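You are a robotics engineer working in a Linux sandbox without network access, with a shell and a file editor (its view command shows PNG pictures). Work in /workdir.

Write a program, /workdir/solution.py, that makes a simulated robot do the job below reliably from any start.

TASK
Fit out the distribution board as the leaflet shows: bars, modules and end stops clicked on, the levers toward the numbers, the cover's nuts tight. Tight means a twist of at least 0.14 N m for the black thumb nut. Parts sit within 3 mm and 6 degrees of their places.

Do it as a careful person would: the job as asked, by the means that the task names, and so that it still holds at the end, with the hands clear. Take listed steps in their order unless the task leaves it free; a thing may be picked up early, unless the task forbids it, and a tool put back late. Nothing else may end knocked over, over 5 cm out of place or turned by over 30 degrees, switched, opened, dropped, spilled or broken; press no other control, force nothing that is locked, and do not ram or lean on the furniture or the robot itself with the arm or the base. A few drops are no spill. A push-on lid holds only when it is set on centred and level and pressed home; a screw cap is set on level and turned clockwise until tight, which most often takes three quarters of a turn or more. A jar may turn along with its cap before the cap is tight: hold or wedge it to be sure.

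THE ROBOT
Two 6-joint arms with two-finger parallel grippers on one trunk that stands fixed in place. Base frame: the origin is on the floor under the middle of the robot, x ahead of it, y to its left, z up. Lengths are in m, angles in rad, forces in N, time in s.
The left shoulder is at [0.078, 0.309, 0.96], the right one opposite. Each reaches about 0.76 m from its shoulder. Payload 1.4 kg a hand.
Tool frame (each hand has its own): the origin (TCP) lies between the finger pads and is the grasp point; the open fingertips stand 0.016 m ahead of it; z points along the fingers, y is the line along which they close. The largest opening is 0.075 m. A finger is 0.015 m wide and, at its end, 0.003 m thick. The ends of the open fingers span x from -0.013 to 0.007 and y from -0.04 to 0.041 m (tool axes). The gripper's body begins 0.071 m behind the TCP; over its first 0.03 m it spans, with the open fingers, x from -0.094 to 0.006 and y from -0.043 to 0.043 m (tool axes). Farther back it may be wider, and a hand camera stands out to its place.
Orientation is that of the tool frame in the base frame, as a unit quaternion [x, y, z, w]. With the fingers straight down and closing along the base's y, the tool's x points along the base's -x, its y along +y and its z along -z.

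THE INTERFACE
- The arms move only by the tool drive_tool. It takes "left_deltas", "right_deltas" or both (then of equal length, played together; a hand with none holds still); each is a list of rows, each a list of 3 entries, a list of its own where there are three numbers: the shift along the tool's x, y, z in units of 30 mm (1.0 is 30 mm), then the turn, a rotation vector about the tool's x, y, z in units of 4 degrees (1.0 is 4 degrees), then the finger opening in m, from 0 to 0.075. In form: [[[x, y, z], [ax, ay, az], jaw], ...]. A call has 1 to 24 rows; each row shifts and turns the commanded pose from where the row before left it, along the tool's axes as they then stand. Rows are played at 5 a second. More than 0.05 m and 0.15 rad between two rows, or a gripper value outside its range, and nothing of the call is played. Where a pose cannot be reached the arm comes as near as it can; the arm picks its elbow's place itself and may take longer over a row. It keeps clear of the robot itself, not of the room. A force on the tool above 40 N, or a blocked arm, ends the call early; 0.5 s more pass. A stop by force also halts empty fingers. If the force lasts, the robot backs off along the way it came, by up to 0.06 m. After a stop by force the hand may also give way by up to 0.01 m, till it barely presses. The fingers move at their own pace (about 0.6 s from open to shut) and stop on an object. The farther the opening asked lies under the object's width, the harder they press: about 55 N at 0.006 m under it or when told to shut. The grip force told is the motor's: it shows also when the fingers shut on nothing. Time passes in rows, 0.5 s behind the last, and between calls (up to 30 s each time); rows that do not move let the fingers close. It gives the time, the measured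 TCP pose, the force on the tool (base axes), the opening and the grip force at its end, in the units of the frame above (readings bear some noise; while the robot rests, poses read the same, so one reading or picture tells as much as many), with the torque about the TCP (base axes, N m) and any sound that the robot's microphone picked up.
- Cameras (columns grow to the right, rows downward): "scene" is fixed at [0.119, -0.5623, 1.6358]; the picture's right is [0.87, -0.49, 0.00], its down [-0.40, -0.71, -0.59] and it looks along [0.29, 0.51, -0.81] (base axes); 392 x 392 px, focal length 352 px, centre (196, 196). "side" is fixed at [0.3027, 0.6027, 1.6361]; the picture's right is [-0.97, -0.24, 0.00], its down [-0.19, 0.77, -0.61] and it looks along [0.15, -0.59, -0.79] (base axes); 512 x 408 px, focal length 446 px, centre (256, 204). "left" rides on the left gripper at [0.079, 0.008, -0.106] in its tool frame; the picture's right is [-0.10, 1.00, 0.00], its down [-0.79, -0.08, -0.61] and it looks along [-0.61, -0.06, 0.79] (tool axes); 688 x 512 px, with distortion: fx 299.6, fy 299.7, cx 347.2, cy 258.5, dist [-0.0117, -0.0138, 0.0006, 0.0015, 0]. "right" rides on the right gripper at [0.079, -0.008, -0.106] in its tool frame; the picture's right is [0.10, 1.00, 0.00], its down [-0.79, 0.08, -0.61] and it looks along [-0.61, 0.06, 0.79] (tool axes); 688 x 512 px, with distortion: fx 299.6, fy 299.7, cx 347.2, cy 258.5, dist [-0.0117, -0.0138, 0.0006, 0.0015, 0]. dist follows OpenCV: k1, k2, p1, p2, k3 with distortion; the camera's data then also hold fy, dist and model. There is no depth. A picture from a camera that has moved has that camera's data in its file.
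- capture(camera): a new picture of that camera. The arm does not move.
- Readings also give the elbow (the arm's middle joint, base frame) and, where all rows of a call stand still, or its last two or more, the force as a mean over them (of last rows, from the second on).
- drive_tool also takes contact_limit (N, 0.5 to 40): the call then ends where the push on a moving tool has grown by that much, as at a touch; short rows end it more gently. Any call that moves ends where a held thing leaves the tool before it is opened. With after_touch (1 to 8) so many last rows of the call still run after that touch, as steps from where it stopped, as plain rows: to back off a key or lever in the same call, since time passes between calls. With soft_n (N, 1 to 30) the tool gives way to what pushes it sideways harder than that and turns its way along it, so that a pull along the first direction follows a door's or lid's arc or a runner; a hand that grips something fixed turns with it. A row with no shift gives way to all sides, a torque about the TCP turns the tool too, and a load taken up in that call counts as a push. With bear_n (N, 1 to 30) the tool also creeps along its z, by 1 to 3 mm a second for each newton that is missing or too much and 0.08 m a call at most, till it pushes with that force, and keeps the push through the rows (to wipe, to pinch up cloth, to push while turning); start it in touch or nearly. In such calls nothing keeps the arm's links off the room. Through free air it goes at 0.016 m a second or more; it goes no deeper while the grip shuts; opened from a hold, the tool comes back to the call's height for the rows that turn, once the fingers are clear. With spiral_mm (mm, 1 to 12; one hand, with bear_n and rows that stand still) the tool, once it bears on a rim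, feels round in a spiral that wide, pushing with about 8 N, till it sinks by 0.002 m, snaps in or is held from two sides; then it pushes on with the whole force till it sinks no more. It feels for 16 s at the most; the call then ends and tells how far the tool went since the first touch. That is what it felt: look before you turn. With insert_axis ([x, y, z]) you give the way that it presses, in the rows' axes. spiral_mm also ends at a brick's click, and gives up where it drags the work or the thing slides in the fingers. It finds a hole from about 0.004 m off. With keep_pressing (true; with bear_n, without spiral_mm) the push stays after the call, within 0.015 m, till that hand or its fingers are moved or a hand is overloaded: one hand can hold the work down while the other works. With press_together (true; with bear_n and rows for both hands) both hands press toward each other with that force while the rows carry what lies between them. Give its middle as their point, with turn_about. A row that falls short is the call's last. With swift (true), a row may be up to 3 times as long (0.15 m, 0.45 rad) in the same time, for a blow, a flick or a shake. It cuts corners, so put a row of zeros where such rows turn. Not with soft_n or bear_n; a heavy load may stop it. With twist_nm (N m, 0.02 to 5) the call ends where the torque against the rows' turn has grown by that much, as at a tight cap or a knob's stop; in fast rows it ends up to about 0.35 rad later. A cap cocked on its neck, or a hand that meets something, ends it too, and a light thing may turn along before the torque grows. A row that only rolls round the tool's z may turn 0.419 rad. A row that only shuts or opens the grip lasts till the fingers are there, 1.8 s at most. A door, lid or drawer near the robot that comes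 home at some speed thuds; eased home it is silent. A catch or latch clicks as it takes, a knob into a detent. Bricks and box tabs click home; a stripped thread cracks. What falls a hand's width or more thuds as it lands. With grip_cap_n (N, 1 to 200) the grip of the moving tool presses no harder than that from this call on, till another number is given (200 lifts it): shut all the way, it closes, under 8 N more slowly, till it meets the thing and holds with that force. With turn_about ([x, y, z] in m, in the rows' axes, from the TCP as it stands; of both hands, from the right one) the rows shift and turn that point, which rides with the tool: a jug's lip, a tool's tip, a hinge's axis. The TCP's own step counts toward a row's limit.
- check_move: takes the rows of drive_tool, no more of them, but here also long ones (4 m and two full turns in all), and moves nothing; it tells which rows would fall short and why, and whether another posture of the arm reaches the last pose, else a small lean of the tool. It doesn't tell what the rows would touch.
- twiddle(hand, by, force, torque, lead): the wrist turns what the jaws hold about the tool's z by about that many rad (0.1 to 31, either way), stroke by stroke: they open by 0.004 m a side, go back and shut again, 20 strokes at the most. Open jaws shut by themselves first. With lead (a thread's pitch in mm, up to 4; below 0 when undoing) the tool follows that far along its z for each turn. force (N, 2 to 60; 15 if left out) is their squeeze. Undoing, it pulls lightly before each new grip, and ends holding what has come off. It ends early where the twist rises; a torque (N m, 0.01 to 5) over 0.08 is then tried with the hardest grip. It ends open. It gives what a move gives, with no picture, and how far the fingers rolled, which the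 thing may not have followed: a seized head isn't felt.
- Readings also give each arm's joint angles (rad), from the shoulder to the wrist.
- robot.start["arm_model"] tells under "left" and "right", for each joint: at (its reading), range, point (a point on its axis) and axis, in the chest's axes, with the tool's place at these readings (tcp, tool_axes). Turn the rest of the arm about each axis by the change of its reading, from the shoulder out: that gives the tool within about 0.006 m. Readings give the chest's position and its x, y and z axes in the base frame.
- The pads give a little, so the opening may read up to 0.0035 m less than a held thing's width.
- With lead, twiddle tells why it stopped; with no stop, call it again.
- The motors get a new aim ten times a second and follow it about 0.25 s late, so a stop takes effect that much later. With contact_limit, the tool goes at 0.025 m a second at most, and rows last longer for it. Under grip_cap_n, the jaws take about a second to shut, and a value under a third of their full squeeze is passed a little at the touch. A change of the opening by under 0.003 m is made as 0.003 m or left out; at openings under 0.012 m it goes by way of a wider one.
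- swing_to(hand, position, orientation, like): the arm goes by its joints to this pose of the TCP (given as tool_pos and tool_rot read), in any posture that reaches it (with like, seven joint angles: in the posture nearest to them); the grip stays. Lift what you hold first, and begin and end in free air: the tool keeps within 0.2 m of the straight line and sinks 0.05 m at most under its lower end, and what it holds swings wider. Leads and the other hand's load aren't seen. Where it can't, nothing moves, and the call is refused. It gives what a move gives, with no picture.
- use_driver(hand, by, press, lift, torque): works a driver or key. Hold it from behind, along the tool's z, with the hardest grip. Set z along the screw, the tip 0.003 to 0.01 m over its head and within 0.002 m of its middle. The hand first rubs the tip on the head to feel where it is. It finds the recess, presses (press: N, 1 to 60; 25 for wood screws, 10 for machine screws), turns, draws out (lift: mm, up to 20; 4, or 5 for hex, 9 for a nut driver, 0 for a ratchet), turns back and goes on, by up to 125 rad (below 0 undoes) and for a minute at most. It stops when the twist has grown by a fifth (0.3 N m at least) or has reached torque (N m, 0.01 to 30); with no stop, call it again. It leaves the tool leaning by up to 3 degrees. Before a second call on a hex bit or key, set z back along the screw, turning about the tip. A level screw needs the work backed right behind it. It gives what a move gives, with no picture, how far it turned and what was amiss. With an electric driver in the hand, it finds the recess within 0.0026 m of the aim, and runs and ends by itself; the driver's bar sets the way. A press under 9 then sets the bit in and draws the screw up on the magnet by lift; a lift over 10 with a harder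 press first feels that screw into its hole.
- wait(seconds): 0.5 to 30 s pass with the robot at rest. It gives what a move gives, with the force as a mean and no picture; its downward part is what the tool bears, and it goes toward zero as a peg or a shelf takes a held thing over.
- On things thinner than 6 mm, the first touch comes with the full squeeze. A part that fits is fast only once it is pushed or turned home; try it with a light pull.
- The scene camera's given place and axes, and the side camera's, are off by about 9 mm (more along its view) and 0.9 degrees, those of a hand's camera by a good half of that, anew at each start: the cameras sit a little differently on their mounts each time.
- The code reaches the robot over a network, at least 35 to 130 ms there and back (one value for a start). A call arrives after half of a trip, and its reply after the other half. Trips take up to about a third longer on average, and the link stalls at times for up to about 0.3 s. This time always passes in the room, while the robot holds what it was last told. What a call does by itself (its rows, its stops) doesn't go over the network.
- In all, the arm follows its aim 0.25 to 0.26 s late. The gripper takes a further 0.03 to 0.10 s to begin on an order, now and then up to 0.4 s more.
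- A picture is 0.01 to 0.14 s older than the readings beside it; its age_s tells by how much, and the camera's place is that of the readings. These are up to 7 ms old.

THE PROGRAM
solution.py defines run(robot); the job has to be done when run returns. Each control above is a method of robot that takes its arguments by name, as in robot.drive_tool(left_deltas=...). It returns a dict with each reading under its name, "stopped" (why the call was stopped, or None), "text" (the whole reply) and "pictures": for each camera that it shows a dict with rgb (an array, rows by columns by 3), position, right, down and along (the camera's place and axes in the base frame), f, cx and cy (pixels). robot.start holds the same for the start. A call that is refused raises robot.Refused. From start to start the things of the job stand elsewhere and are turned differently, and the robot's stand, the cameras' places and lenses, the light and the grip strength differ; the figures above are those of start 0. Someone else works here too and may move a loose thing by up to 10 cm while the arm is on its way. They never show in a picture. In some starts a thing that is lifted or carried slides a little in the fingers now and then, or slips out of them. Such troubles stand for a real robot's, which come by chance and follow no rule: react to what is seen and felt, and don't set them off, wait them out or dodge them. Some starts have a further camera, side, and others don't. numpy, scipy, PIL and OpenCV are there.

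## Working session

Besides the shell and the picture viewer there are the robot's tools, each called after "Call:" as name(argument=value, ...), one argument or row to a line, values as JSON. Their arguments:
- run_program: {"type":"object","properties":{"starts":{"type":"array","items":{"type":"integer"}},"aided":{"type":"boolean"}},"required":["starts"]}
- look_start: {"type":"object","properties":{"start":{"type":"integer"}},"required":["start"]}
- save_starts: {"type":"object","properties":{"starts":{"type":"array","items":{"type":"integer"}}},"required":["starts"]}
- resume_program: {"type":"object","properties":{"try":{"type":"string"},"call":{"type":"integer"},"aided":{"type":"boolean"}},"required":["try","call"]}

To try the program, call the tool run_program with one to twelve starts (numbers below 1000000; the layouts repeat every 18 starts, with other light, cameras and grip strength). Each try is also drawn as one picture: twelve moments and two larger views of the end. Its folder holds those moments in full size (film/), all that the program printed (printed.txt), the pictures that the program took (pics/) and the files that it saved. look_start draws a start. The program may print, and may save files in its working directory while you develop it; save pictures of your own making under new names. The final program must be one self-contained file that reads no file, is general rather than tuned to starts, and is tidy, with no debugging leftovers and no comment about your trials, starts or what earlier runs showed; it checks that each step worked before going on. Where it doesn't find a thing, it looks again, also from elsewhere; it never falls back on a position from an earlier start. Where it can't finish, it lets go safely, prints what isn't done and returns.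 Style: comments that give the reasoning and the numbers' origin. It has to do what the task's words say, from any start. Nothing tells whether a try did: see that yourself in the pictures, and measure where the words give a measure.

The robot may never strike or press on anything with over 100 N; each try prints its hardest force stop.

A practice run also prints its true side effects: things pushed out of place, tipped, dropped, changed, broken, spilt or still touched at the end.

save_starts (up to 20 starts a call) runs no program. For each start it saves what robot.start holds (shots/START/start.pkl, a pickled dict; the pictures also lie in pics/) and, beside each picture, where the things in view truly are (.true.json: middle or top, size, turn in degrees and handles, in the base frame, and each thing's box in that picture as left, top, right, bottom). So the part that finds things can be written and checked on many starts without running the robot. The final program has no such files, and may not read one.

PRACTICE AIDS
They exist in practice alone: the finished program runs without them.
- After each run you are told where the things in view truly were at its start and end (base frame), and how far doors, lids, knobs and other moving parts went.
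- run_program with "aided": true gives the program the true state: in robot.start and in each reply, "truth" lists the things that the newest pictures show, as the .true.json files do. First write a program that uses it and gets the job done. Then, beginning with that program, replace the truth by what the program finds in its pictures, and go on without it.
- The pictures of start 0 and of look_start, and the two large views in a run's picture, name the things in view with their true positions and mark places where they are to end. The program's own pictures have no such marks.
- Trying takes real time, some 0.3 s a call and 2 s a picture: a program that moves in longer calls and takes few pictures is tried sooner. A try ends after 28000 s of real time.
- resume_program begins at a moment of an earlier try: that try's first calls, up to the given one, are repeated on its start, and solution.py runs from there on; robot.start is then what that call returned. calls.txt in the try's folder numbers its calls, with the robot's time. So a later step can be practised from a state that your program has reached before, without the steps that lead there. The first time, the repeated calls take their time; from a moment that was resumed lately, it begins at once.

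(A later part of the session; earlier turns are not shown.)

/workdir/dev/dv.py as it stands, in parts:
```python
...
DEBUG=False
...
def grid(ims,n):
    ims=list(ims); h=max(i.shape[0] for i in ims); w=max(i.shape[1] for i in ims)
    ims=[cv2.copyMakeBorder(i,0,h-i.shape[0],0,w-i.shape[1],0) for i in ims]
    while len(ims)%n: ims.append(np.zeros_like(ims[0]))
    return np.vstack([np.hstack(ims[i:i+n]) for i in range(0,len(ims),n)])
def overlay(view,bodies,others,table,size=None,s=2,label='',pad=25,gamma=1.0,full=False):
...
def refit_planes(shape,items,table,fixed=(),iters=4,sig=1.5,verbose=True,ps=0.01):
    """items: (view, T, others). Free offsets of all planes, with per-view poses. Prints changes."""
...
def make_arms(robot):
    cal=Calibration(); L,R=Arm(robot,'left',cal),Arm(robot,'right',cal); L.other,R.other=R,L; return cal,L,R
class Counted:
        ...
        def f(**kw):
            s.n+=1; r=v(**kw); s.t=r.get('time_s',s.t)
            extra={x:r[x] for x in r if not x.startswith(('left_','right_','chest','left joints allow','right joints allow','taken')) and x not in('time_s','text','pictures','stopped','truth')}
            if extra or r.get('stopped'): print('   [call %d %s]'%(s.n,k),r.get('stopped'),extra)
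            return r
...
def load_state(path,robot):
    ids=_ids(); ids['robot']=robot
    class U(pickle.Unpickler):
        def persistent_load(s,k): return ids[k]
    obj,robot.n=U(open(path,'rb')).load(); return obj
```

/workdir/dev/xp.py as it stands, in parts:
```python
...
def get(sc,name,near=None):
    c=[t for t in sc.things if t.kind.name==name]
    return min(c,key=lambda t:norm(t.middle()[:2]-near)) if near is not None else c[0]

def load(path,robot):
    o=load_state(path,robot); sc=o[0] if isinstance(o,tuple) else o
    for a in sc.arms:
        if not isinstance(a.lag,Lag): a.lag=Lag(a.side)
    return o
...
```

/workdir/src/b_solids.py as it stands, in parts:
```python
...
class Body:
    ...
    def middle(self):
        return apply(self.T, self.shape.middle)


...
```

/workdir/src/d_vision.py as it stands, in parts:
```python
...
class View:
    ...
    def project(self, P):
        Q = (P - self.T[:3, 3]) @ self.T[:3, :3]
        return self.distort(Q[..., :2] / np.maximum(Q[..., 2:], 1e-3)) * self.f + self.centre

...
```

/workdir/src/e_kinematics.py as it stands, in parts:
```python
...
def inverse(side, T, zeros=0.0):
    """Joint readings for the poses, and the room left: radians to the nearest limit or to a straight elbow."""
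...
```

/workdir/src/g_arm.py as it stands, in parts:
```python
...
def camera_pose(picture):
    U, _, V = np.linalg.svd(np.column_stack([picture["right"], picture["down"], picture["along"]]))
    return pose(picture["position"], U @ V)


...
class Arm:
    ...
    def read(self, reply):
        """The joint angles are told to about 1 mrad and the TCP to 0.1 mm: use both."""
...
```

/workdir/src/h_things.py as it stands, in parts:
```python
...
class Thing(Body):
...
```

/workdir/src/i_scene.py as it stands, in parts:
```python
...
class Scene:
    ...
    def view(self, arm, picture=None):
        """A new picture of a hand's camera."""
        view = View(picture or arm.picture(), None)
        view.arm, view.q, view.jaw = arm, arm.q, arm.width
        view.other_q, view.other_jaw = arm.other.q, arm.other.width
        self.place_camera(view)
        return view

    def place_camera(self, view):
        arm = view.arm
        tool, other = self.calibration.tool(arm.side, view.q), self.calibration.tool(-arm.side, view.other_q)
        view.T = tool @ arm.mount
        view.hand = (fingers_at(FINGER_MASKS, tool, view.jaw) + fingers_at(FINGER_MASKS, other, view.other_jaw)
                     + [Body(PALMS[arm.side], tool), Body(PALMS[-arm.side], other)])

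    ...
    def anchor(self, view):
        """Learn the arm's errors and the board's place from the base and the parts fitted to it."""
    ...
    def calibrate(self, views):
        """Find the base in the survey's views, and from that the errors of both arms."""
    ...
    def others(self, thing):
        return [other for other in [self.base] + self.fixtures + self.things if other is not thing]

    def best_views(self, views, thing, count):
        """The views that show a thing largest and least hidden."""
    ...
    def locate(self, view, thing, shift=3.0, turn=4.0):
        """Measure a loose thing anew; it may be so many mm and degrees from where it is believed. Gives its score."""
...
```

```bash
cd /workdir; cat src/j_routes.py src/k_grasps.py dev/xp.py dev/dv.py dev/build.py dev/head.txt dev/survey_prog.py; echo ------; cat solution.py
```

```text
# ---------------------------------------------------------------------------
# Getting from one pose to another without touching anything
# ---------------------------------------------------------------------------
def height_of(bodies):
    """How far the lowest corner of some bodies is above the table."""
    return min((body.shape.corners @ body.T[2, :3]).min() + body.T[2, 3] for body in bodies) - TABLE_Z


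def gap(bodies, obstacles, enough=0.03):
    return min(height_of(bodies), clearance(bodies, obstacles, enough))


def raised(arm, T, height):
    """The pose from which hand and load clear a height: straight up, and drawn in where the arm is too short."""
    T = shifted(T, max(0.0, height - height_of(arm.bodies(T))) * Z)
    inward = unit((shoulder(arm.side) - T[:3, 3]) * (1, 1, 0))
    for pull in (0, 0.005, 0.01, 0.02, 0.04, 0.07, -0.02, -0.05):
        if arm.calibration.motors(arm.side, shifted(T, pull * inward))[1] > 0.03:
            return shifted(T, pull * inward)
    raise Trouble("the %s arm cannot rise there" % arm.name)


def swing(arm, a, b):
    """Joint angles on the way from a to b, a row apart, beginning and ending gently."""
    stack = forward(arm.side, a + np.outer(np.linspace(0, 1, 9), b - a))
    steps = np.array([twist_between(p, q) for p, q in zip(stack, stack[1:])])
    rows = 8 * max(np.linalg.norm(steps[:, :3], axis=1).max() / ROW_SHIFT, np.linalg.norm(steps[:, 3:], axis=1).max() / ROW_TURN)
    pace = np.concatenate([[0.5], np.ones(max(0, math.ceil(rows - 0.9))), [0.5]])
    return list(a + np.outer(np.cumsum(pace) / pace.sum(), b - a))


def route(arm, goal, obstacles, margin=0.012):
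    """Joint angles for a way to the pose: directly if that is free, else up, across and down."""
    start, jaw = arm.tool(), max(arm.width, arm.jaw)
    ends = min(gap(arm.bodies(T, jaw), obstacles, margin) for T in (start, goal))

    def free(path, least):
        between = [q for a, b in zip(path, path[1:]) for q in ((a + b) / 2, b)]
        return all(gap(arm.bodies(arm.calibration.tool(arm.side, q), jaw), obstacles, margin) >= least for q in between)

    path = swing(arm, arm.q, arm.motors(goal))
    if free([arm.q] + path, margin if len(path) > 2 else min(margin, max(ends - 1 * MM, 2 * MM))):
        return path
    for height in (0.05, 0.1, 0.13, 0.17, 0.22):
        try:
            over_start, over_goal = raised(arm, start, height), raised(arm, goal, height)
            up, down = arm.line(over_start, 0.02), arm.line(goal, 0.02, over_goal)
            across = swing(arm, up[-1], arm.motors(over_goal))
        except Trouble:
            continue
        if free(up[-1:] + across, margin) and free(up, min(margin, ends) - 2 * MM) and free(down, min(margin, ends) - 2 * MM):
            return up + across + down
    raise Trouble("no free way for the %s arm" % arm.name)


# ---------------------------------------------------------------------------
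# Ways to hold each kind of thing
# ---------------------------------------------------------------------------
def grips_of(kind):
    """Pairs of faces to grip: the axis across them, their distance, and where the pads may go, with a cost (mm)."""
    half = kind.shape.high[1] / MM
    if kind.shape.high[2] > 0.065:  # a module: by its nose, by a shoulder, or by its flanks
        offsets = (-3, 0, 3) if half < 10 else (-9, 0, 9)
        return [(X, 45, [((0, y, 58), abs(y) * 0.01) for y in offsets]),
                (Z, 46, [((x, y, 23), 0.3) for x in (-32, 32) for y in offsets[::2]]),
                (Y, 2 * half, [((x, 0, z), 0.2) for x, z in ((0, 55), (-28, 33), (28, 33))])]
    if kind.shape is STOP:
        return [(X, 48, [((0, y, z), abs(y) * 0.03) for y in (-3, 0, 3) for z in (22, 30)]),
                (Z, 35, [((0, y, 22.5), 0.3) for y in (-3, 3)]), (Y, 10, [((x, 0, 28), 0.1) for x in (-12, 0, 12)])]
    if kind.shape is ENTRY:
        return [(X, 14, [((0, y, 14), abs(y) * 0.02) for y in (-7, 0, 7)]), (Y, 32, [((0, 0, 14), 0.3)]), (Z, 22, [((0, 0, 11), 0.3)])]
    if kind.shape is NUT:
        return [(rz(a * DEG) @ X, 22, [((0, 0, 10), 0.0)]) for a in range(0, 180, 15)]
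    if kind.shape is BUSBAR:
        return [(X, 6, [((0, y, 18), abs(y) * 0.01) for y in (-40, 0, 40)]),
                (Z, 20.4, [((x, y, 10.2), 0.1) for x in (-5, 5) for y in (-37, 0, 37)])]
    if kind.shape is COVER:
        return [(X, 6.2, [((x, y, 53), abs(y) * 0.02) for x in (-56.3, 56.3) for y in (-20, 0, 20)])]
    return [(X, 12, [((0, y, 11), abs(y) * 0.01) for y in (-30, -15, 0, 15, 30)]),
            (Z, 21, [((x, y, 10.5), 0.1) for x in (-3, 3) for y in (-30, 0, 30)])]


class Grasps:
    """All grasps of a kind, as poses of the tool in the thing's frame: the hand swivels about the jaws' axis."""

    known = {}

    def __init__(self, kind):
        found, thing = [], [Body(kind.shape, np.eye(4))]
        for axis, width, places in grips_of(kind):
            first = -Z if abs(axis[2]) < 0.5 else -Y
            for angle in np.arange(-170, 181, 10) * DEG:
                along = rot(axis * angle) @ first
                for place, cost in places if along[2] < 0.5 else ():
                    for y in (axis, -axis):
                        T = pose(np.array(place) * MM, frame(y, along)) @ pose(-PAD)
                        if clearance(hand_at(1, T, (width + 5) * MM), thing, 3 * MM) > 2 * MM:
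                            found.append((T, width * MM, cost))
        self.T, self.width, self.cost = map(np.array, zip(*found))

    @classmethod
    def of(cls, kind):
        key = tuple(kind.shape.high[:2]) + (kind.shape.high[2] > 0.065,)
        if key not in cls.known:
            cls.known[key] = cls(kind)
        return cls.known[key]
"""helpers for experiments"""
def costs(arm,kind,T):
    g=Grasps.of(kind); tools=T@g.T
    room=np.minimum(arm.calibration.rough_motors(arm.side,tools)[1],arm.calibration.rough_motors(arm.side,tools+np.outer([0,0,.04,0],[0,0,0,1]))[1])
    return np.where(room>0.08,g.cost+0.3*np.arccos(-tools[:,2,2].clip(-1,1))**2+0.5*np.maximum(0,.4-room),np.inf)
def choose(sc,arm,thing,seats,ok=None,extra=()):
    g=Grasps.of(thing.kind); best=[]
    for S in seats:
        c=costs(arm,thing.kind,thing.T)+costs(arm,thing.kind,S)
        best+=[(c[i],i,S) for i in np.nonzero(np.isfinite(c))[0] if ok is None or ok(S@g.T[i],g.T[i])]
    for c,i,S in sorted(best,key=lambda e:e[0]):
        a=gap(hand_at(arm.side,thing.T@g.T[i],g.width[i]+12*MM),sc.others(thing)); b=gap(hand_at(arm.side,S@g.T[i],g.width[i]-2*MM),sc.others(thing)+list(extra))
        if a>2.5*MM and b>1.5*MM: print('grasp',i,'cost %.2f'%c,'gaps',a,b,'at',apply(g.T[i],PAD)/MM,'z',(S@g.T[i])[:3,2],'x',(S@g.T[i])[:3,0]); return g.T[i],g.width[i],S
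    raise Trouble('no grasp')
def travel(sc,arm,T):
    obstacles=sc.others(arm.held)+arm.other.bodies()
    r=arm.follow(route(arm,T,obstacles)); return r
def look(sc,arm,name=None):
    v=sc.view(arm)
    if arm.held: arm.held.T=arm.tool()@arm.grip
    f=sc.anchor(v); print('   anchor %.2f/%d'%(f.score,f.count),f.twist[:3]/MM,f.twist[3:]/DEG)
    if arm.held: sc.locate_held(v)
    if name: cv2.imwrite(name+'.png',overlay(v,[sc.base]+sc.things,sc.fixtures,TABLE,s=1.3,full=True))
    return v
def pick(sc,arm,thing,G,w,lift=0.04):
    arm.jaw=min(WIDE_OPEN,w+14*MM)
    top=(apply(thing.T,thing.shape.corners)[:,2].max()-TABLE_Z)
    for k in range(2):
        T=thing.T@G; up=max(0.02,top+0.012-height_of(hand_at(arm.side,T,arm.jaw)))
        if k==0: travel(sc,arm,shifted(T,up*Z))
        else: arm.settle(shifted(T,up*Z),1.5*MM,PAD,1)
        v=look(sc,arm); sc.locate(v,thing)
    T=thing.T@G; arm.follow(arm.line(T,6*MM)); arm.settle(T,1.2*MM,PAD,3,1.0)
    r=arm.set_jaw(max(0,w-10*MM)); print('closed',arm.width,r[arm.name+'_grip_force'],(apply(arm.tool(),PAD)-apply(T,PAD))/MM)
    arm.held=thing; arm.grip=inv(arm.tool())@thing.T
    arm.follow(arm.line(shifted(T,lift*Z),8*MM)); print('lifted',arm.width)
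def where(arm,S):
    d=inv(S)@arm.tool()@arm.grip; return 'off %s turn %s F %s w %.1f'%((d[:3,3]/MM).round(1),(rotvec(d[:3,:3])/DEG).round(1),arm.force,arm.width/MM)
def get(sc,name,near=None):
    c=[t for t in sc.things if t.kind.name==name]
    return min(c,key=lambda t:norm(t.middle()[:2]-near)) if near is not None else c[0]

def load(path,robot):
    o=load_state(path,robot); sc=o[0] if isinstance(o,tuple) else o
    for a in sc.arms:
        if not isinstance(a.lag,Lag): a.lag=Lag(a.side)
    return o
def hover(sc,a,S,h,name=None,point=(0,0,0)):
    T=shifted(S,h*Z)@inv(a.grip); a.follow(a.line(T,5*MM)); a.settle(T,1.5*MM,apply(a.grip,point),2); look(sc,a,name)
    T=shifted(S,h*Z)@inv(a.grip); a.settle(T,0.6*MM,apply(a.grip,point),5); print('hover',where(a,S))
def lower(a,S,depth=3*MM):
    a.follow(a.line(shifted(S,-depth*Z)@inv(a.grip),3*MM),free=False); print('lowered',where(a,S))
def press(a,S,newtons,point):
    q=a.q.copy(); off=a.push(-newtons*Z,point)
    r=play({a:[q+off*s for s in (0.2,0.4,0.6,0.8,1,1,1)]}); print('pressed',newtons,where(a,S),r.get(a.name+'_mean force'))
    heard=r.get('heard')
    r=play({a:[q+off*s for s in (0.6,0.3,0.1)]}); print('eased',where(a,S))
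    return heard
def release(sc,a,S,name='after'):
    w=a.width+8*MM; a.set_jaw(w); t=a.held; t.T=S; a.held=None
    a.follow(a.line(shifted(a.tool(),0.035*Z),6*MM)); v=look(sc,a); t.flat=False; sc.locate(v,t); d=inv(S)@t.T; print('rests at',d[:3,3]/MM,rotvec(d[:3,:3])/DEG)
    if name: cv2.imwrite(name+'.png',overlay(v,[sc.base]+sc.things,sc.fixtures,TABLE,s=1.3,full=True))
"""development helpers"""
import sys,pickle,glob,os,time
for _f in sorted(glob.glob('/workdir/src/[a-y]_*.py')): exec(compile(open(_f).read(),_f,'exec'))
DEBUG=False
np.set_printoptions(precision=3,suppress=True,linewidth=170)
def cam_pose(p): 
    U,_,V=np.linalg.svd(np.column_stack([p['right'],p['down'],p['along']])); return pose(p['position'],U@V)
def grid(ims,n):
    ims=list(ims); h=max(i.shape[0] for i in ims); w=max(i.shape[1] for i in ims)
    ims=[cv2.copyMakeBorder(i,0,h-i.shape[0],0,w-i.shape[1],0) for i in ims]
    while len(ims)%n: ims.append(np.zeros_like(ims[0]))
    return np.vstack([np.hstack(ims[i:i+n]) for i in range(0,len(ims),n)])
def overlay(view,bodies,others,table,size=None,s=2,label='',pad=25,gamma=1.0,full=False):
    es=[Edges(view,[b],[o for o in list(bodies)+list(others) if o is not b],table,limit=3000) for b in bodies]
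    uv=np.vstack([view.project(e.P) for e in es])
    x0=y0=0; x1,y1=view.size
    if len(uv) and not full:
        x0,y0=np.maximum(uv.min(0)-pad,0).astype(int); x1,y1=np.minimum(uv.max(0)+pad,view.size).astype(int)
    if size: s=min(size[0]/(x1-x0),size[1]/(y1-y0))
    im=np.ascontiguousarray(view.rgb[y0:y1,x0:x1,::-1])
    if gamma!=1: im=(255*(im/255.)**gamma).astype('u1')
    im=cv2.resize(im,None,fx=s,fy=s,interpolation=cv2.INTER_CUBIC)
    for e in es:
        if not len(e): continue
        uv,n,_=e.in_picture(view,e.P)
        for u,m in zip(uv,n):
            c=(u-[x0,y0]+0.5)*s-0.5; t=np.array([-m[1],m[0]])*2
            cv2.line(im,tuple(np.round((c-t)*16).astype(int)),tuple(np.round((c+t)*16).astype(int)),(255,0,255),1,cv2.LINE_AA,4)
    im=np.ascontiguousarray(im[::-1,::-1]); cv2.putText(im,label,(3,14),0,0.5,(0,255,255),1); return im
def rectify(view,T,xr,yr,z,res,grid_mm=10):
    """picture on plane z of frame T; X up, Y left (mm)"""
    xs=np.arange(xr[1],xr[0],-res); ys=np.arange(yr[1],yr[0],-res)
    P=np.stack(np.broadcast_arrays(xs[:,None],ys[None,:],float(z)),-1)*MM
    uv=view.project(apply(T,P)).astype('f4'); im=cv2.remap(np.ascontiguousarray(view.rgb[...,::-1]),uv[...,0],uv[...,1],cv2.INTER_CUBIC)
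    if grid_mm:
      for x in range(int(np.ceil(xr[0]/grid_mm))*grid_mm,int(xr[1]),grid_mm):
        cv2.putText(im,str(x),(0,int((xr[1]-x)/res)+4),0,0.35,(0,255,255))
        for y in range(int(np.ceil(yr[0]/grid_mm))*grid_mm,int(yr[1]),grid_mm): cv2.circle(im,(int(round((yr[1]-y)/res)),int(round((xr[1]-x)/res))),1,(255,0,255),-1)
      for y in range(int(np.ceil(yr[0]/grid_mm))*grid_mm,int(yr[1]),grid_mm): cv2.putText(im,str(y),(int((yr[1]-y)/res)-8,10),0,0.35,(0,255,255))
    return im
def refit_planes(shape,items,table,fixed=(),iters=4,sig=1.5,verbose=True,ps=0.01):
    """items: (view, T, others). Free offsets of all planes, with per-view poses. Prints changes."""
    nP=len(shape.planes); d=np.zeros(nP); tw=np.zeros((len(items),6))
    E=[Edges(v,[Body(shape,T)],o,(table if table is not None else T),limit=3000) for v,T,o in items]
    for it in range(iters):
        span=[4,3,2.5,2,2,2][it]; N=nP+6*len(items); rows=[];res=[];ws=[]
        for k,((v,T,o),e) in enumerate(zip(items,E)):
            src=shape.source[e.index]; i1=shape.first[src[:,0]]+src[:,1]; i2=shape.first[src[:,0]]+src[:,2]
            A=np.stack([shape.planes[i1,:3],shape.planes[i2,:3]],1).astype(float); Ai=T[:3,:3]@np.linalg.pinv(A)
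            P=e.P+Ai[:,:,0]*d[i1,None]+Ai[:,:,1]*d[i2,None]; P=apply(twisted(np.eye(4),tw[k],T[:3,3]),P)
            off,found,gain=e.measure(v,P,span); J=np.zeros((len(P),N)); r=np.arange(len(P))
            J[r,i1]=np.einsum('ij,ij->i',Ai[:,:,0],e.side)*gain; J[r,i2]=np.einsum('ij,ij->i',Ai[:,:,1],e.side)*gain
            J[:,nP+6*k:nP+6*k+6]=np.hstack([e.side,np.cross(P-T[:3,3],e.side)])*gain[:,None]
            rows.append(J); res.append(off); ws.append(found**2*e.weight*4)
        J=np.vstack(rows); r=np.concatenate(res); w0=np.concatenate(ws)
        pr=np.r_[np.full(nP,1/(sig*MM)**2),np.tile([1/ps**2]*3+[1/.03**2]*3,len(items))]
        for k,s in enumerate(shape.solids):
            sl=slice(shape.first[k],shape.first[k]+len(s.planes))
            if s.print_only: pr[sl][np.abs(s.planes[:,2])>.9]=1e10
        for k,n in fixed:
            s=shape.solids[k]; pr[shape.first[k]:shape.first[k]+len(s.planes)][np.abs(s.planes[:,:3]@n)>.9]=1e11
        x=np.r_[d,tw.ravel()]; st=np.zeros(N)
        for _ in range(4):
            w=w0/(1+((r-J@st)/(0.35*span))**2)**2; H=J.T@(J*w[:,None])+np.diag(pr); st=np.linalg.solve(H,J.T@(w*r)-pr*x)
        x+=st; d=x[:nP]; tw=x[nP:].reshape(-1,6)
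    sd=np.sqrt(np.diag(np.linalg.inv(H)))[:nP]; names=list(COLOURS)
    for k,s in enumerate(shape.solids):
        if s.smooth and len(s.planes)>8:
            sl=slice(shape.first[k],shape.first[k]+len(s.planes)); n=s.planes[:,:3]; m=np.abs(n[:,2])<.5
            W=1/sd[sl][m]; c=np.linalg.lstsq(np.c_[n[m,:2],np.ones(m.sum())]*W[:,None],d[sl][m]*W,rcond=None)[0]
            top=np.argmax(n[:,2]); print(k,names[s.paint],'rod centre',np.round((s.corners.mean(0)[:2]+c[:2])*1e3,1),'dr %.1f'%(c[2]*1e3),'top %.1f'%((s.corners[:,2].max()+d[sl][top])*1e3)); continue
        out=[]
        for ax in range(3):
            for sg in(-1,1):
                j=np.argmax(s.planes[:,ax]*sg); g=shape.first[k]+j
                out.append(('%6.1f'%(sg*(-s.planes[j,3]+d[g])*1e3))+('?' if sd[g]>0.6*MM else ' '))
        print('%2d %-8s'%(k,names[s.paint]),'x',out[0],out[1],'y',out[2],out[3],'z',out[4],out[5])
    return [twisted(T,t) for (v,T,o),t in zip(items,tw)]
def logged(fn):
    import traceback
    def run(robot):
        sys.stdout=open('log.txt','w',buffering=1); t0=time.time()
        try: fn(robot)
        except Exception: traceback.print_exc(file=sys.stdout); sys.__stdout__.write('EXC\n')
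        print('wall %.0f cpu %.0f'%(time.time()-t0,time.process_time()))
    return run
def make_arms(robot):
    cal=Calibration(); L,R=Arm(robot,'left',cal),Arm(robot,'right',cal); L.other,R.other=R,L; return cal,L,R
class Counted:
    """robot wrapper that counts calls and logs them"""
    def __init__(s,robot,n=0): s.__dict__.update(robot=robot,n=n,verbose=False,t=0)
    def __getattr__(s,k):
        v=getattr(s.robot,k)
        if not callable(v) or k=='Refused': return v
        def f(**kw):
            s.n+=1; r=v(**kw); s.t=r.get('time_s',s.t)
            extra={x:r[x] for x in r if not x.startswith(('left_','right_','chest','left joints allow','right joints allow','taken')) and x not in('time_s','text','pictures','stopped','truth')}
            if extra or r.get('stopped'): print('   [call %d %s]'%(s.n,k),r.get('stopped'),extra)
            return r
        return f
def _ids():
    d={'kind:'+k:v for k,v in KINDS.items()}; d.update({'shape:'+k:v.shape for k,v in KINDS.items()}); d.update(basekind=BASE_KIND,base=BASE,rest=REST); return d
def save_state(name,obj,robot):
    ids={id(v):k for k,v in _ids().items()}; ids[id(robot)]='robot'
    class P(pickle.Pickler):
        def persistent_id(s,o): return ids.get(id(o))
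    P(open(name+'.state','wb')).dump((obj,robot.n)); print('STATE',name,'at call',robot.n,'t',robot.t)
def load_state(path,robot):
    ids=_ids(); ids['robot']=robot
    class U(pickle.Unpickler):
        def persistent_load(s,k): return ids[k]
    obj,robot.n=U(open(path,'rb')).load(); return obj
"""concatenate src into dev/lib.py (with dev helpers) and import it"""
import glob,sys,os,importlib.util
def source(): return ''.join(open(f).read() for f in sorted(glob.glob('/workdir/src/[a-y]_*.py')))
def load():
    import types
    m=types.ModuleType('lib'); sys.modules['lib']=m
    for f in ('dv','xp'): exec(compile(open('/workdir/dev/%s.py'%f).read(),'/workdir/dev/%s.py'%f,'exec'),m.__dict__)
    return m
import sys; sys.path.insert(0,'/workdir/dev'); import build; lib=build.load(); globals().update({k:v for k,v in vars(lib).items() if not k.startswith('__')})
import sys; sys.path.insert(0,'/workdir/dev'); import build; lib=build.load(); globals().update({k:v for k,v in vars(lib).items() if not k.startswith('__')})
SURVEY=[[0.06,0.34,1.5,1.37,1.42,0.03],[0.18,0.58,1.33,1.1,2.0,-1.75],[0.55,0.41,1.66,0.84,2.26,-1.88],[0.38,0.45,1.45,1.25,1.6,0.6],[0.08,0.72,1.19,1.26,0.9,1.82],[-0.31,0.68,1.44,0.73,0.97,1.93]]
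@logged
def run(robot):
    robot=Counted(robot); cal,L,R=make_arms(robot); sc=Scene(cal,(L,R)); views=[]
    for k,q in enumerate(SURVEY):
        q=np.array(q); play({L:[q,q],R:[q,q]})
        if k==0:
            shots={L:[],R:[]}
            for w in (0.04,0.012,None):
                for a in (L,R): shots[a].append((a.picture(),a.width)); a.jaw=w or a.jaw
                if w: play({L:[q]*3,R:[q]*3})
            for a in (L,R): calibrate_camera(a,shots[a])
        views+=[sc.view(a) for a in (L,R)]
    views=[views[2*k+j] for k in (0,3,4,2,5,1) for j in(0,1)]
    sc.calibrate(views)
    for v in views: sc.anchor(v)
    sc.find_fixtures(views); sc.find_things(views)
    q=np.array([-0.5,0.1,1.68,1.35,1.58,-0.3]); play({L:[q,q],R:[q,q]})
    for t in sc.things: print(t.kind.name,t.middle(),t.score)
    save_state('survey',sc,robot)
------
import sys; sys.path.insert(0,'/workdir/dev'); import build; lib=build.load(); globals().update({k:v for k,v in vars(lib).items() if not k.startswith('__')})
@logged
def run(robot):
    lib.DEBUG=1
    robot=Counted(robot); sc=load('/workdir/runs/013_start0/survey.state',robot); L,R=sc.arms; a=R
    t=get(sc,'cable entry',(.54,-.22)); S=sc.base.T@pose((-78*MM,-60*MM,3*MM))
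    G,w,S=choose(sc,a,t,[S,S@HALF_TURN])
    pick(sc,a,t,G,w); look(sc,a,'lifted')
    travel(sc,a,shifted(S,0.045*Z)@inv(a.grip)); look(sc,a)
    hover(sc,a,S,0.027,'hover'); save_state('hover',(sc,S),robot)
    for dx,dy in ((3,0),(0,3),(2,0),(0,2),(1,0),(0,1),(0,0)):
        S1=shifted(S,np.array([dx,dy,0])*MM); T=shifted(S1,0.026*Z)@inv(a.grip)
        a.follow(a.line(T,5*MM)); a.settle(T,0.5*MM,apply(a.grip,(0,0,0)),6); print(dx,dy,where(a,S))
        lower(a,shifted(S1,0.017*Z))
    lower(a,S); look(sc,a,'down')
    for n in (8,14,22):
        if press(a,S,n,S[:3,3]): break
    release(sc,a,S)
```

```bash
cd /workdir; ls runs | tail -12; ls runs/023_start0 runs/023_start0/pics; cat runs/023_start0/log.txt; ls tmp | head -80
```

```text
012_start9
013_start0
014_start0
015_start0
016_start0
017_start0
018_start0
019_start0
020_start0
021_start0
022_start0
023_start0
runs/023_start0:
after.png
calls.txt
down.png
film
film.png
hover.png
hover.state
lifted.png
log.txt
pics
printed.txt
solution.py

runs/023_start0/pics:
036_right.json
036_right.png
037_right.json
037_right.png
046_right.json
046_right.png
050_right.json
050_right.png
053_right.json
053_right.png
108_right.json
108_right.png
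119_right.json
119_right.png
grasp 68 cost 0.02 gaps 0.0051489584147930145 0.004450000356882811 at [ 0.  0. 14.] z [ 0.003  0.174 -0.985] x [-0.018 -0.985 -0.174]
   anchor 0.73/241 [-0.333  0.978 -1.57 ] [-0.027 -0.26   0.158]
   locate cable entry edges 0.65/115 colours 0.75 shown 1.00 [ 0.615 -0.943 -0.057] [ 0.024 -0.005 -0.223]
   anchor 0.74/241 [-0.01   0.008  0.002] [-0.006 -0.017  0.019]
   locate cable entry edges 0.68/115 colours 0.76 shown 1.00 [ 0.068 -0.089 -0.041] [ 0.015 -0.002 -0.131]
closed 0.0132 50.0 [ 0.133 -0.336 -0.703]
lifted 0.0132
   anchor 0.60/230 [-0.073 -0.682  0.315] [-0.061  0.004 -0.006]
   held cable entry edges 0.89/77 colours 0.87 shown 0.94 [-3.142  0.376  5.31 ] [ 0.293 -1.188 -0.763] sd [0.168 0.41  0.433]
   anchor 0.81/450 [-2.755  2.641  0.638] [0.305 0.119 0.193]
   held cable entry edges 0.86/77 colours 0.91 shown 0.94 [-0.474 -0.235  0.762] [-0.767 -0.363  0.765] sd [0.069 0.381 0.444]
   anchor 0.79/450 [0.215 0.274 0.838] [ 0.055 -0.048  0.03 ]
   held cable entry edges 0.87/77 colours 0.91 shown 0.94 [-0.038 -0.062 -0.076] [0.108 0.336 0.34 ] sd [0.07  0.379 0.441]
hover off [ 0.2 -0.3 27.1] turn [ 0.1 -0.2 -0.1] F [ 0.4 -0.8 -1.4] w 13.2
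STATE hover at call 44 t 79.8
3 0 off [-4.1 -0.7 26.9] turn [-0.1  0.3  0.1] F [ 3.1  2.9 -0.3] w 13.2
lowered off [-0.2 -0.6  0.2] turn [-0.1  0.4  0.1] F [-0.3  0.1  3.2] w 13.2
0 3 off [-1.1 -4.1 27.9] turn [-0.4  0.8  0. ] F [-7.8 -5.1  0.5] w 13.2
lowered off [-1.2 -1.1 -0.2] turn [-0.1  0.4  0. ] F [-1.6 -0.9  2.2] w 13.2
2 0 off [-2.2  0.1 26.1] turn [ 0.1 -0.  -0. ] F [ 2.4  3.5 -1. ] w 13.2
lowered off [ 0.4  0.4 -0.6] turn [0.1 0.  0. ] F [1.  1.4 4. ] w 13.2
0 2 off [-2.1 -3.3 28.2] turn [-0.1  0.3 -0. ] F [ 1.1 -0.1  0.5] w 13.2
lowered off [ 0.1  0.  -1.3] turn [ 0. -0. -0.] F [1.1 0.3 2.6] w 13.2
1 0 off [-1.  -0.2 25.8] turn [ 0.2 -0.3  0. ] F [ 1.2  0.6 -2.4] w 13.2
lowered off [ 1.5 -0.7 -1. ] turn [ 0.2 -0.1  0.2] F [-1.7 -1.3  5.5] w 13.2
0 1 off [ 1.6 -1.  25.1] turn [ 0.3 -0.4  0.1] F [ 2.1  0.5 -0.7] w 13.2
lowered off [ 1.5  1.5 -1. ] turn [ 0.3 -0.3  0. ] F [-4.  -3.2  4.9] w 13.2
0 0 off [ 0.  -0.2 27.3] turn [ 0.3 -0.3 -0.1] F [-0.7 -1.1 -2.2] w 13.2
lowered off [ 2.   1.5 -0.8] turn [ 0.3 -0.4 -0.1] F [0.  0.1 3.7] w 13.2
lowered off [ 2.6  0.5 14.9] turn [ 0.3 -0.4 -0. ] F [-4.5 -2.4 12. ] w 13.2
   anchor 0.54/450 [-0.341 -0.071 -1.021] [0.03  0.054 0.014]
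   held cable entry edges 0.82/70 colours 0.91 shown 0.91 [ 0.332 -0.05  -0.316] [-0.232 -0.299  0.546] sd [0.075 0.413 0.469]
pressed 8 off [ 3.   0.1 16.6] turn [-0.  -0.7 -0.4] F [0.9 0.4 8.6] w 13.2 [0.06, -0.1, 8.51]
eased off [ 2.2  0.6 17.6] turn [ 0.1 -0.6 -0.6] F [-2.3 -2.1  1.1] w 13.2
pressed 14 off [ 3.   0.4 15.8] turn [-0.  -0.7 -0.4] F [ 2.5  1.3 13.6] w 13.2 [1.4, 1.1, 13.03]
eased off [ 2.   1.2 17.6] turn [-0.  -0.6 -0.6] F [-2.2 -2.   1.7] w 13.2
pressed 22 off [ 3.3  1.7 14.6] turn [ 0.1 -0.9 -0.6] F [ 0.1  1.4 19.2] w 13.2 [-0.82, 0.11, 19.53]
eased off [ 1.5  1.9 17.2] turn [ 0.1 -0.5 -0.7] F [0.2 0.3 4.4] w 13.2
   anchor 0.74/450 [ 0.486 -0.441  0.632] [-0.028 -0.121 -0.101]
   locate cable entry edges 0.21/92 colours 0.09 shown 0.90 [ 0.125  0.039 -0.805] [-0.343 -0.461 -1.067]
rests at [0. 0. 0.] [0. 0. 0.]
wall 75 cpu 2
Ts.pkl
a.png
b.png
bb0.png
bb1.png
bb2.png
bb3.png
bb4.png
bb5.png
bb6.png
bb7.png
bb8.png
bb9.png
c.png
camT.pkl
det0.png
det1.png
det2.png
det3.png
det4.png
det5.png
det6.png
det7.png
det8.png
det9.png
fing.pkl
fing.py
layout0.pkl
layout1.pkl
layout2.pkl
layout3.pkl
layout4.pkl
layout5.pkl
layout6.pkl
layout7.pkl
layout8.pkl
layout9.pkl
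m0.png
m1.png
mod.py
multi.py
o1
o2
scene0.py
servo.py
t.py
t2.py
t3.py
views.pkl
```

```bash
cd /workdir; cat runs/023_start0/calls.txt | sed -n 25,60p | cut -c1-150; cat dev/replay.py; cat tmp/t.py
```

```text
25 24.2 s capture
26 24.3 s capture
27 56.7 s drive_tool
28 60.1 s drive_tool
29 60.2 s capture
30 60.5 s capture
31 62.3 s drive_tool
32 63.2 s drive_tool
33 64.2 s drive_tool
34 65.3 s drive_tool
35 66.3 s drive_tool
36 68.1 s drive_tool
37 68.3 s capture
38 72.2 s drive_tool
39 75.9 s drive_tool
40 76.0 s capture
41 77.6 s drive_tool
42 78.5 s drive_tool
43 78.6 s capture
44 79.8 s drive_tool
45 80.6 s drive_tool
46 81.4 s drive_tool
47 82.2 s drive_tool
48 83.1 s drive_tool
49 83.9 s drive_tool
50 84.7 s drive_tool
51 85.6 s drive_tool
52 87.2 s drive_tool
53 88.2 s drive_tool
54 89.1 s drive_tool
55 89.9 s drive_tool
56 90.8 s drive_tool
57 91.6 s drive_tool
58 92.4 s drive_tool
59 93.3 s drive_tool
60 95.0 s drive_tool
exec(open('/workdir/dev/dv.py').read())
class Stub: pass
def load(s):
    log=pickle.load(open(sorted(glob.glob(f'/workdir/runs/01[123]_start{s}/log.pkl'))[-1],'rb'))
    robot=Stub(); robot.start=pickle.load(open(f'/workdir/shots/{s}/start.pkl','rb'))
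    cal,L,R=make_arms(robot)
    sc=Scene(cal,(L,R)); views=[]
    for e in log: e['pic']['rgb']=cv2.imdecode(e['pic']['png'],1)
    for a in(L,R): calibrate_camera(a,[(e['pic'],e['w']) for e in log if e['h']==a.name][:3])
    sv=[e for e in log if e['tag']=='survey']
    for l,r in zip(sv[::2],sv[1::2]):
        L.q,L.width,R.q,R.width=l['q'],l['w'],r['q'],r['w']
        views+=[sc.view(L,l['pic']),sc.view(R,r['pic'])]
    order=[0,3,4,2,5,1]; views=[views[2*k+j] for k in order for j in(0,1)]
    return sc,views
exec(open('dev/replay.py').read())
import json
DEBUG=len(sys.argv)==2
for s in map(int,sys.argv[1:]):
    sc,views=load(s); sc.calibrate(views); t=time.time()
    for v in views: sc.place_camera(v); sc.anchor(v)
    sc.find_fixtures(views); sc.find_things(views)
    print(s,'%.0fs'%(time.time()-t),' '.join('%s%s:%.2f'%(x.kind.name[:2]+x.kind.name[-3:],'' if x.T[2,2]>.9 else '_',x.score) for x in sc.things if x.score<1.35),'MISSING',[k.name for k in KINDS.values() if sc.missing(k)],sc.table_low,(inv(sc.base.T)@sc.fixtures[0].T)[:2,3]*1e3)
    tr=json.load(open(f'shots/{s}/pics/000_scene.true.json'))['things']; C=np.array([x['centre'] for x in tr]); M=np.array([x.middle() for x in sc.things])
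    j=np.linalg.norm(C[:,None]-M,axis=2).argmin(1); A=cv2.estimateAffinePartial2D(M[j,:2].astype('f4')*1e3,C[:,:2].astype('f4')*1e3,ransacReprojThreshold=5)[0]
    err=np.c_[M[j,:2]*1e3@A[:,:2].T+A[:,2]-C[:,:2]*1e3,(M[j,2]-C[:,2])*1e3]
    print('   scale %.3f'%norm(A[0,:2]),[(x['name'],sc.things[k].kind.name,e.round(1)) for x,k,e in zip(tr,j,err) if norm(e)>2.5 or sc.things[k].kind.name.split()[-1] not in x['name'] or ('band' in x['name'] and x['name'][:3]!=sc.things[k].kind.name[:3])])
    bb=[x for x in sc.things if x.kind.name=='busbar'][0]
    cv2.imwrite(f'tmp/bb{s}.png',np.hstack([cv2.copyMakeBorder(i,0,200-i.shape[0],0,480-i.shape[1],0) for i in [overlay(v,[bb],sc.others(bb),TABLE,size=(479,199),pad=8,label=str(s)) for v in sc.best_views(views,bb,2)]]))
    pickle.dump([(x.kind.name,inv(sc.base.T)@x.T,x.flat) for x in sc.things]+[sc.base.T],open(f'tmp/layout{s}.pkl','wb'))
```

```bash
cd /workdir; cat >> dev/dv.py <<'EOF'
class Stub: pass
def offline(state,start):
    """load a state offline; gives (obj, viewer) where viewer(path, jaw) makes a View from a saved picture"""
    import json
    robot=Stub(); robot.start=pickle.load(open(f'/workdir/shots/{start}/start.pkl','rb'))
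    o=load_state(state,robot); sc=o[0] if isinstance(o,tuple) else o
    cal,L,R=make_arms(robot); m0={'left':L.mount,'right':R.mount}
    def viewer(path,jaw):
        p=json.load(open(path.replace('.png','.json'))); p['rgb']=cv2.imread(path)[...,::-1].copy()
        a=[a for a in sc.arms if a.name in os.path.basename(path)][0]
        a.q=inverse(a.side,camera_pose(p)@inv(m0[a.name]))[0]; a.width=jaw
        return sc.view(a,p)
    return o,viewer
EOF
cat > tmp/e1.py <<'EOF'
exec(open('dev/dv.py').read()); exec(open('dev/xp.py').read()); DEBUG=1
sc,viewer=offline('runs/013_start0/survey.state',0)
t=get(sc,'cable entry',(.54,-.22)); items=[]; ims=[]
for n in (36,37):
    v=viewer(f'runs/023_start0/pics/0{n}_right.png',0.028); f=sc.anchor(v); print(f.score); sc.locate(v,t); items.append((v,t.T.copy(),sc.others(t)))
    ims.append(overlay(v,[t],sc.others(t),TABLE,size=(450,450),gamma=0.5,pad=10))
refit_planes(ENTRY,items,TABLE,ps=0.0005,fixed=[])
t.T=t.T.copy()
for n in (46,53):
    v=viewer(f'runs/023_start0/pics/0{n}_right.png',0.0132); a=v.arm
    if n==46:
        q0=a.q; 
    im=v.rgb[::-1,::-1,::-1]; im=(255*(im/255.)**0.45).astype('u1'); ims.append(cv2.resize(im[130:330,240:440],None,fx=2.2,fy=2.2,interpolation=cv2.INTER_CUBIC))
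cv2.imwrite('tmp/a.png',grid(ims,2))
EOF
python tmp/e1.py
```

```text
Traceback (most recent call last):
  File "/workdir/tmp/e1.py", line 2, in <module>
    sc,viewer=offline('runs/013_start0/survey.state',0)
              ~~~~~~~^^^^^^^^^^^^^^^^^^^^^^^^^^^^^^^^^^
  File "<string>", line 118, in offline
  File "<string>", line 112, in load_state
ModuleNotFoundError: No module named 'lib'
```

View /workdir/tmp/a.png

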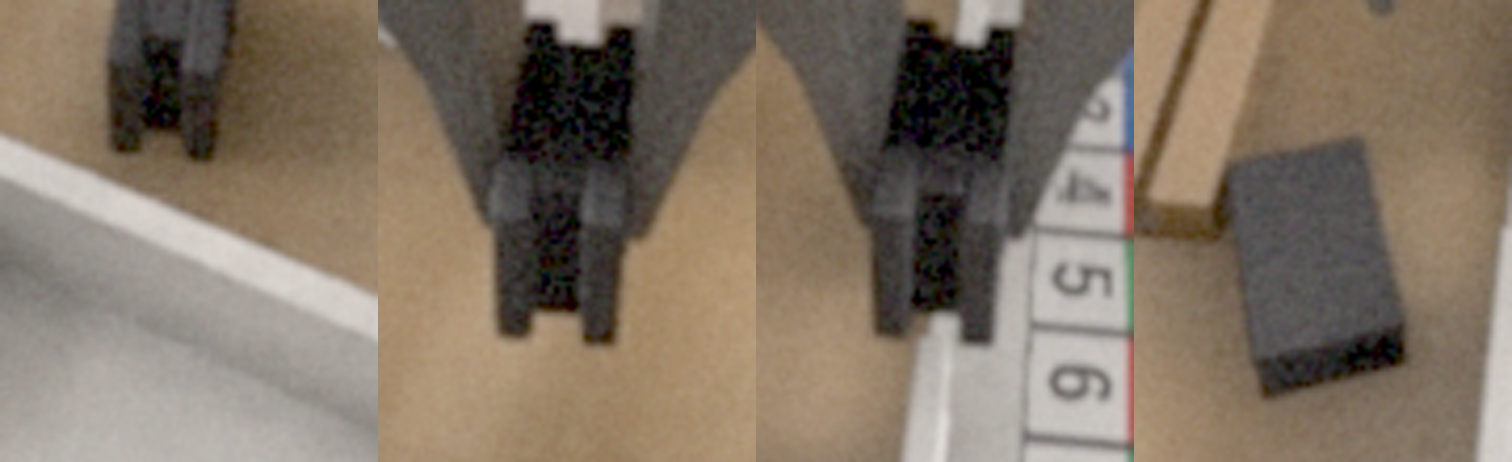

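```bash
cd /workdir; sed -i "1s|.*|exec(open('/workdir/dev/head.txt').read()); lib.DEBUG=1|" tmp/e1.py; python tmp/e1.py
```

```text
0.7334768238743015
   locate cable entry edges 0.67/115 colours 0.76 shown 1.00 [ 0.703 -1.078 -0.051] [ 0.018 -0.004 -0.067]
0.7473674477387214
   locate cable entry edges 0.68/115 colours 0.76 shown 1.00 [ 0.021  0.034 -0.043] [ 0.014 -0.002 -0.166]
 0 black    x   -6.9    -2.3  y  -15.4?   16.0? z    0.5?   20.9?
 1 black    x    2.7     6.8  y  -15.2?   15.8? z    0.3?   21.1?
 2 black    x   -2.2     3.3  y  -11.3?   12.2? z    0.0?   21.3?
```

View /workdir/tmp/a.png

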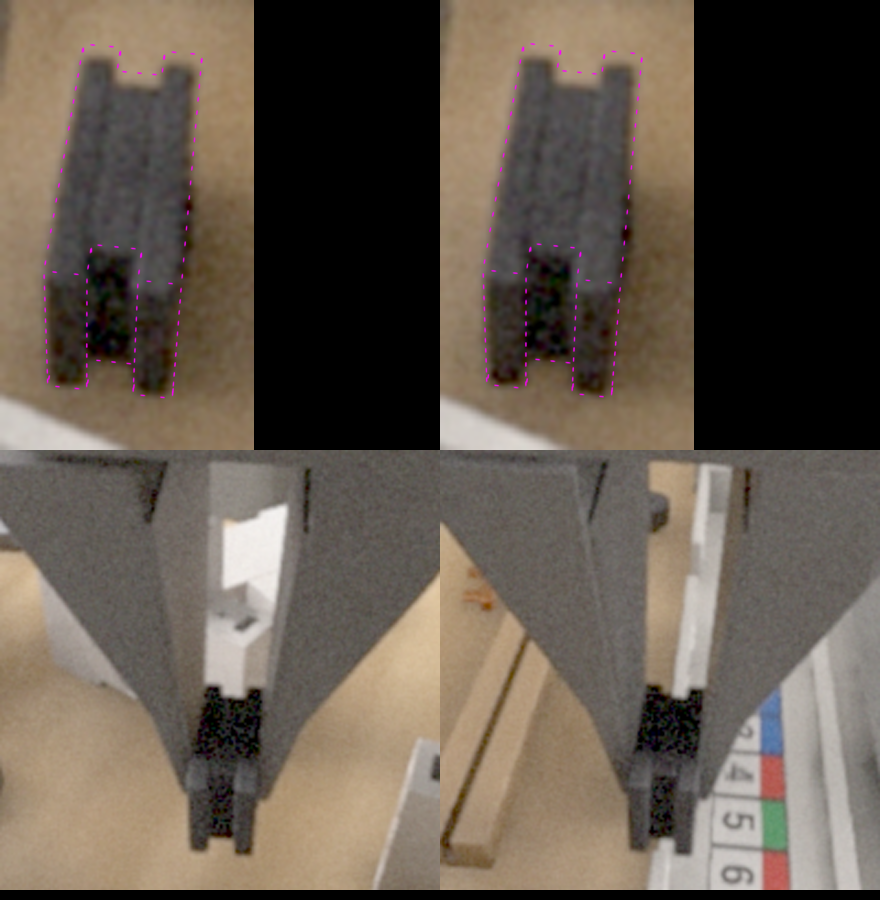

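```bash
cd /workdir; python - <<'EOF'
import json,glob
seen={}
for f in sorted(glob.glob('shots/*/pics/000_*.true.json')):
    for t in json.load(open(f))['things']:
        k=t['name']
        if k not in seen: seen[k]=t; print(t)
EOF
```

```text
{'name': 'black cable entry', 'centre': [0.532, 0.367, 0.751], 'size': [0.032, 0.014, 0.022], 'yaw': 145.0, 'tilt': 0, 'foot_top_z': [0.74, 0.762], 'box': [303, 282, 320, 306]}
{'name': 'copper busbar', 'centre': [0.313, 0.073, 0.743], 'size': [0.124, 0.006, 0.02], 'yaw': 101.0, 'tilt': 90, 'foot_top_z': [0.74, 0.746], 'box': [7, 174, 83, 219]}
{'name': 'board cover', 'centre': [0.676, -0.035, 0.771], 'size': [0.292, 0.16, 0.061], 'yaw': -90.0, 'tilt': 0, 'foot_top_z': [0.74, 0.801], 'box': [22, 339, 148, 417]}
{'name': 'wide red main switch', 'centre': [0.365, 0.316, 0.758], 'size': [0.036, 0.085, 0.076], 'yaw': -139.0, 'tilt': 90, 'foot_top_z': [0.74, 0.776], 'box': [203, 173, 289, 246]}
{'name': 'wide black leakage breaker', 'centre': [0.715, -0.26, 0.758], 'size': [0.036, 0.085, 0.076], 'yaw': -85.0, 'tilt': 90, 'foot_top_z': [0.74, 0.776], 'box': [17, 378, 71, 416]}
{'name': 'yellow band breaker', 'centre': [0.575, 0.161, 0.778], 'size': [0.018, 0.085, 0.076], 'yaw': -102.0, 'tilt': 0, 'foot_top_z': [0.74, 0.816]}
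{'name': 'blue band breaker', 'centre': [0.343, 0.208, 0.778], 'size': [0.018, 0.085, 0.076], 'yaw': -68.0, 'tilt': 0, 'foot_top_z': [0.74, 0.816], 'box': [101, 169, 187, 247]}
{'name': 'red band breaker', 'centre': [0.461, -0.242, 0.778], 'size': [0.018, 0.085, 0.076], 'yaw': -87.0, 'tilt': 0, 'foot_top_z': [0.74, 0.816], 'box': [-59, 289, -20, 349]}
{'name': 'green band breaker', 'centre': [0.472, 0.216, 0.778], 'size': [0.018, 0.085, 0.076], 'yaw': -72.0, 'tilt': 0, 'foot_top_z': [0.74, 0.816], 'box': [169, 253, 206, 302]}
{'name': 'plain blank module', 'centre': [0.581, -0.366, 0.749], 'size': [0.018, 0.085, 0.07], 'yaw': 35.0, 'tilt': 90, 'foot_top_z': [0.74, 0.758], 'box': [-56, 341, -28, 373]}
{'name': 'grey end stop', 'centre': [0.691, 0.212, 0.745], 'size': [0.01, 0.048, 0.04], 'yaw': -42.0, 'tilt': 90, 'foot_top_z': [0.74, 0.75]}
{'name': 'black thumb nut', 'centre': [0.381, 0.091, 0.747], 'size': [0.022, 0.022, 0.014], 'yaw': 96.0, 'tilt': 0, 'foot_top_z': [0.74, 0.754], 'box': [77, 234, 99, 251]}
```

```bash
cd /workdir; cat > tmp/e2.py <<'EOF'
exec(open('dev/replay.py').read())
ims=[];items=[]
for s in (0,1,2,3):
    sc,views=load(s); sc.calibrate(views)
    for v in views: sc.place_camera(v); sc.anchor(v)
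    lay=pickle.load(open(f'tmp/layout{s}.pkl','rb'))
    for n,T,flat in lay[:-1]: sc.things.append(Thing(KINDS[n],sc.base.T@T))
    for t in sc.things:
        if t.kind.name=='cable entry':
            for v in sc.best_views(views,t,4):
                uv=v.project(t.middle()); x,y=np.round(uv).astype(int)
                im=cv2.getRectSubPix(v.rgb[...,::-1].copy(),(56,56),(float(x),float(y)))[::-1,::-1]; im=(255*(im/255.)**0.45).astype('u1')
                im=cv2.resize(im,None,fx=3.3,fy=3.3,interpolation=cv2.INTER_CUBIC); d=(inv(t.T)@v.T)[:3,3]
                cv2.putText(im,'%d %d'%(s,np.degrees(np.arctan2(d[1],d[0]))),(2,12),0,.45,(0,255,255)); ims.append(im)
cv2.imwrite('tmp/a.png',grid(ims,8))
EOF
python tmp/e2.py
```

```text
(no output)
```

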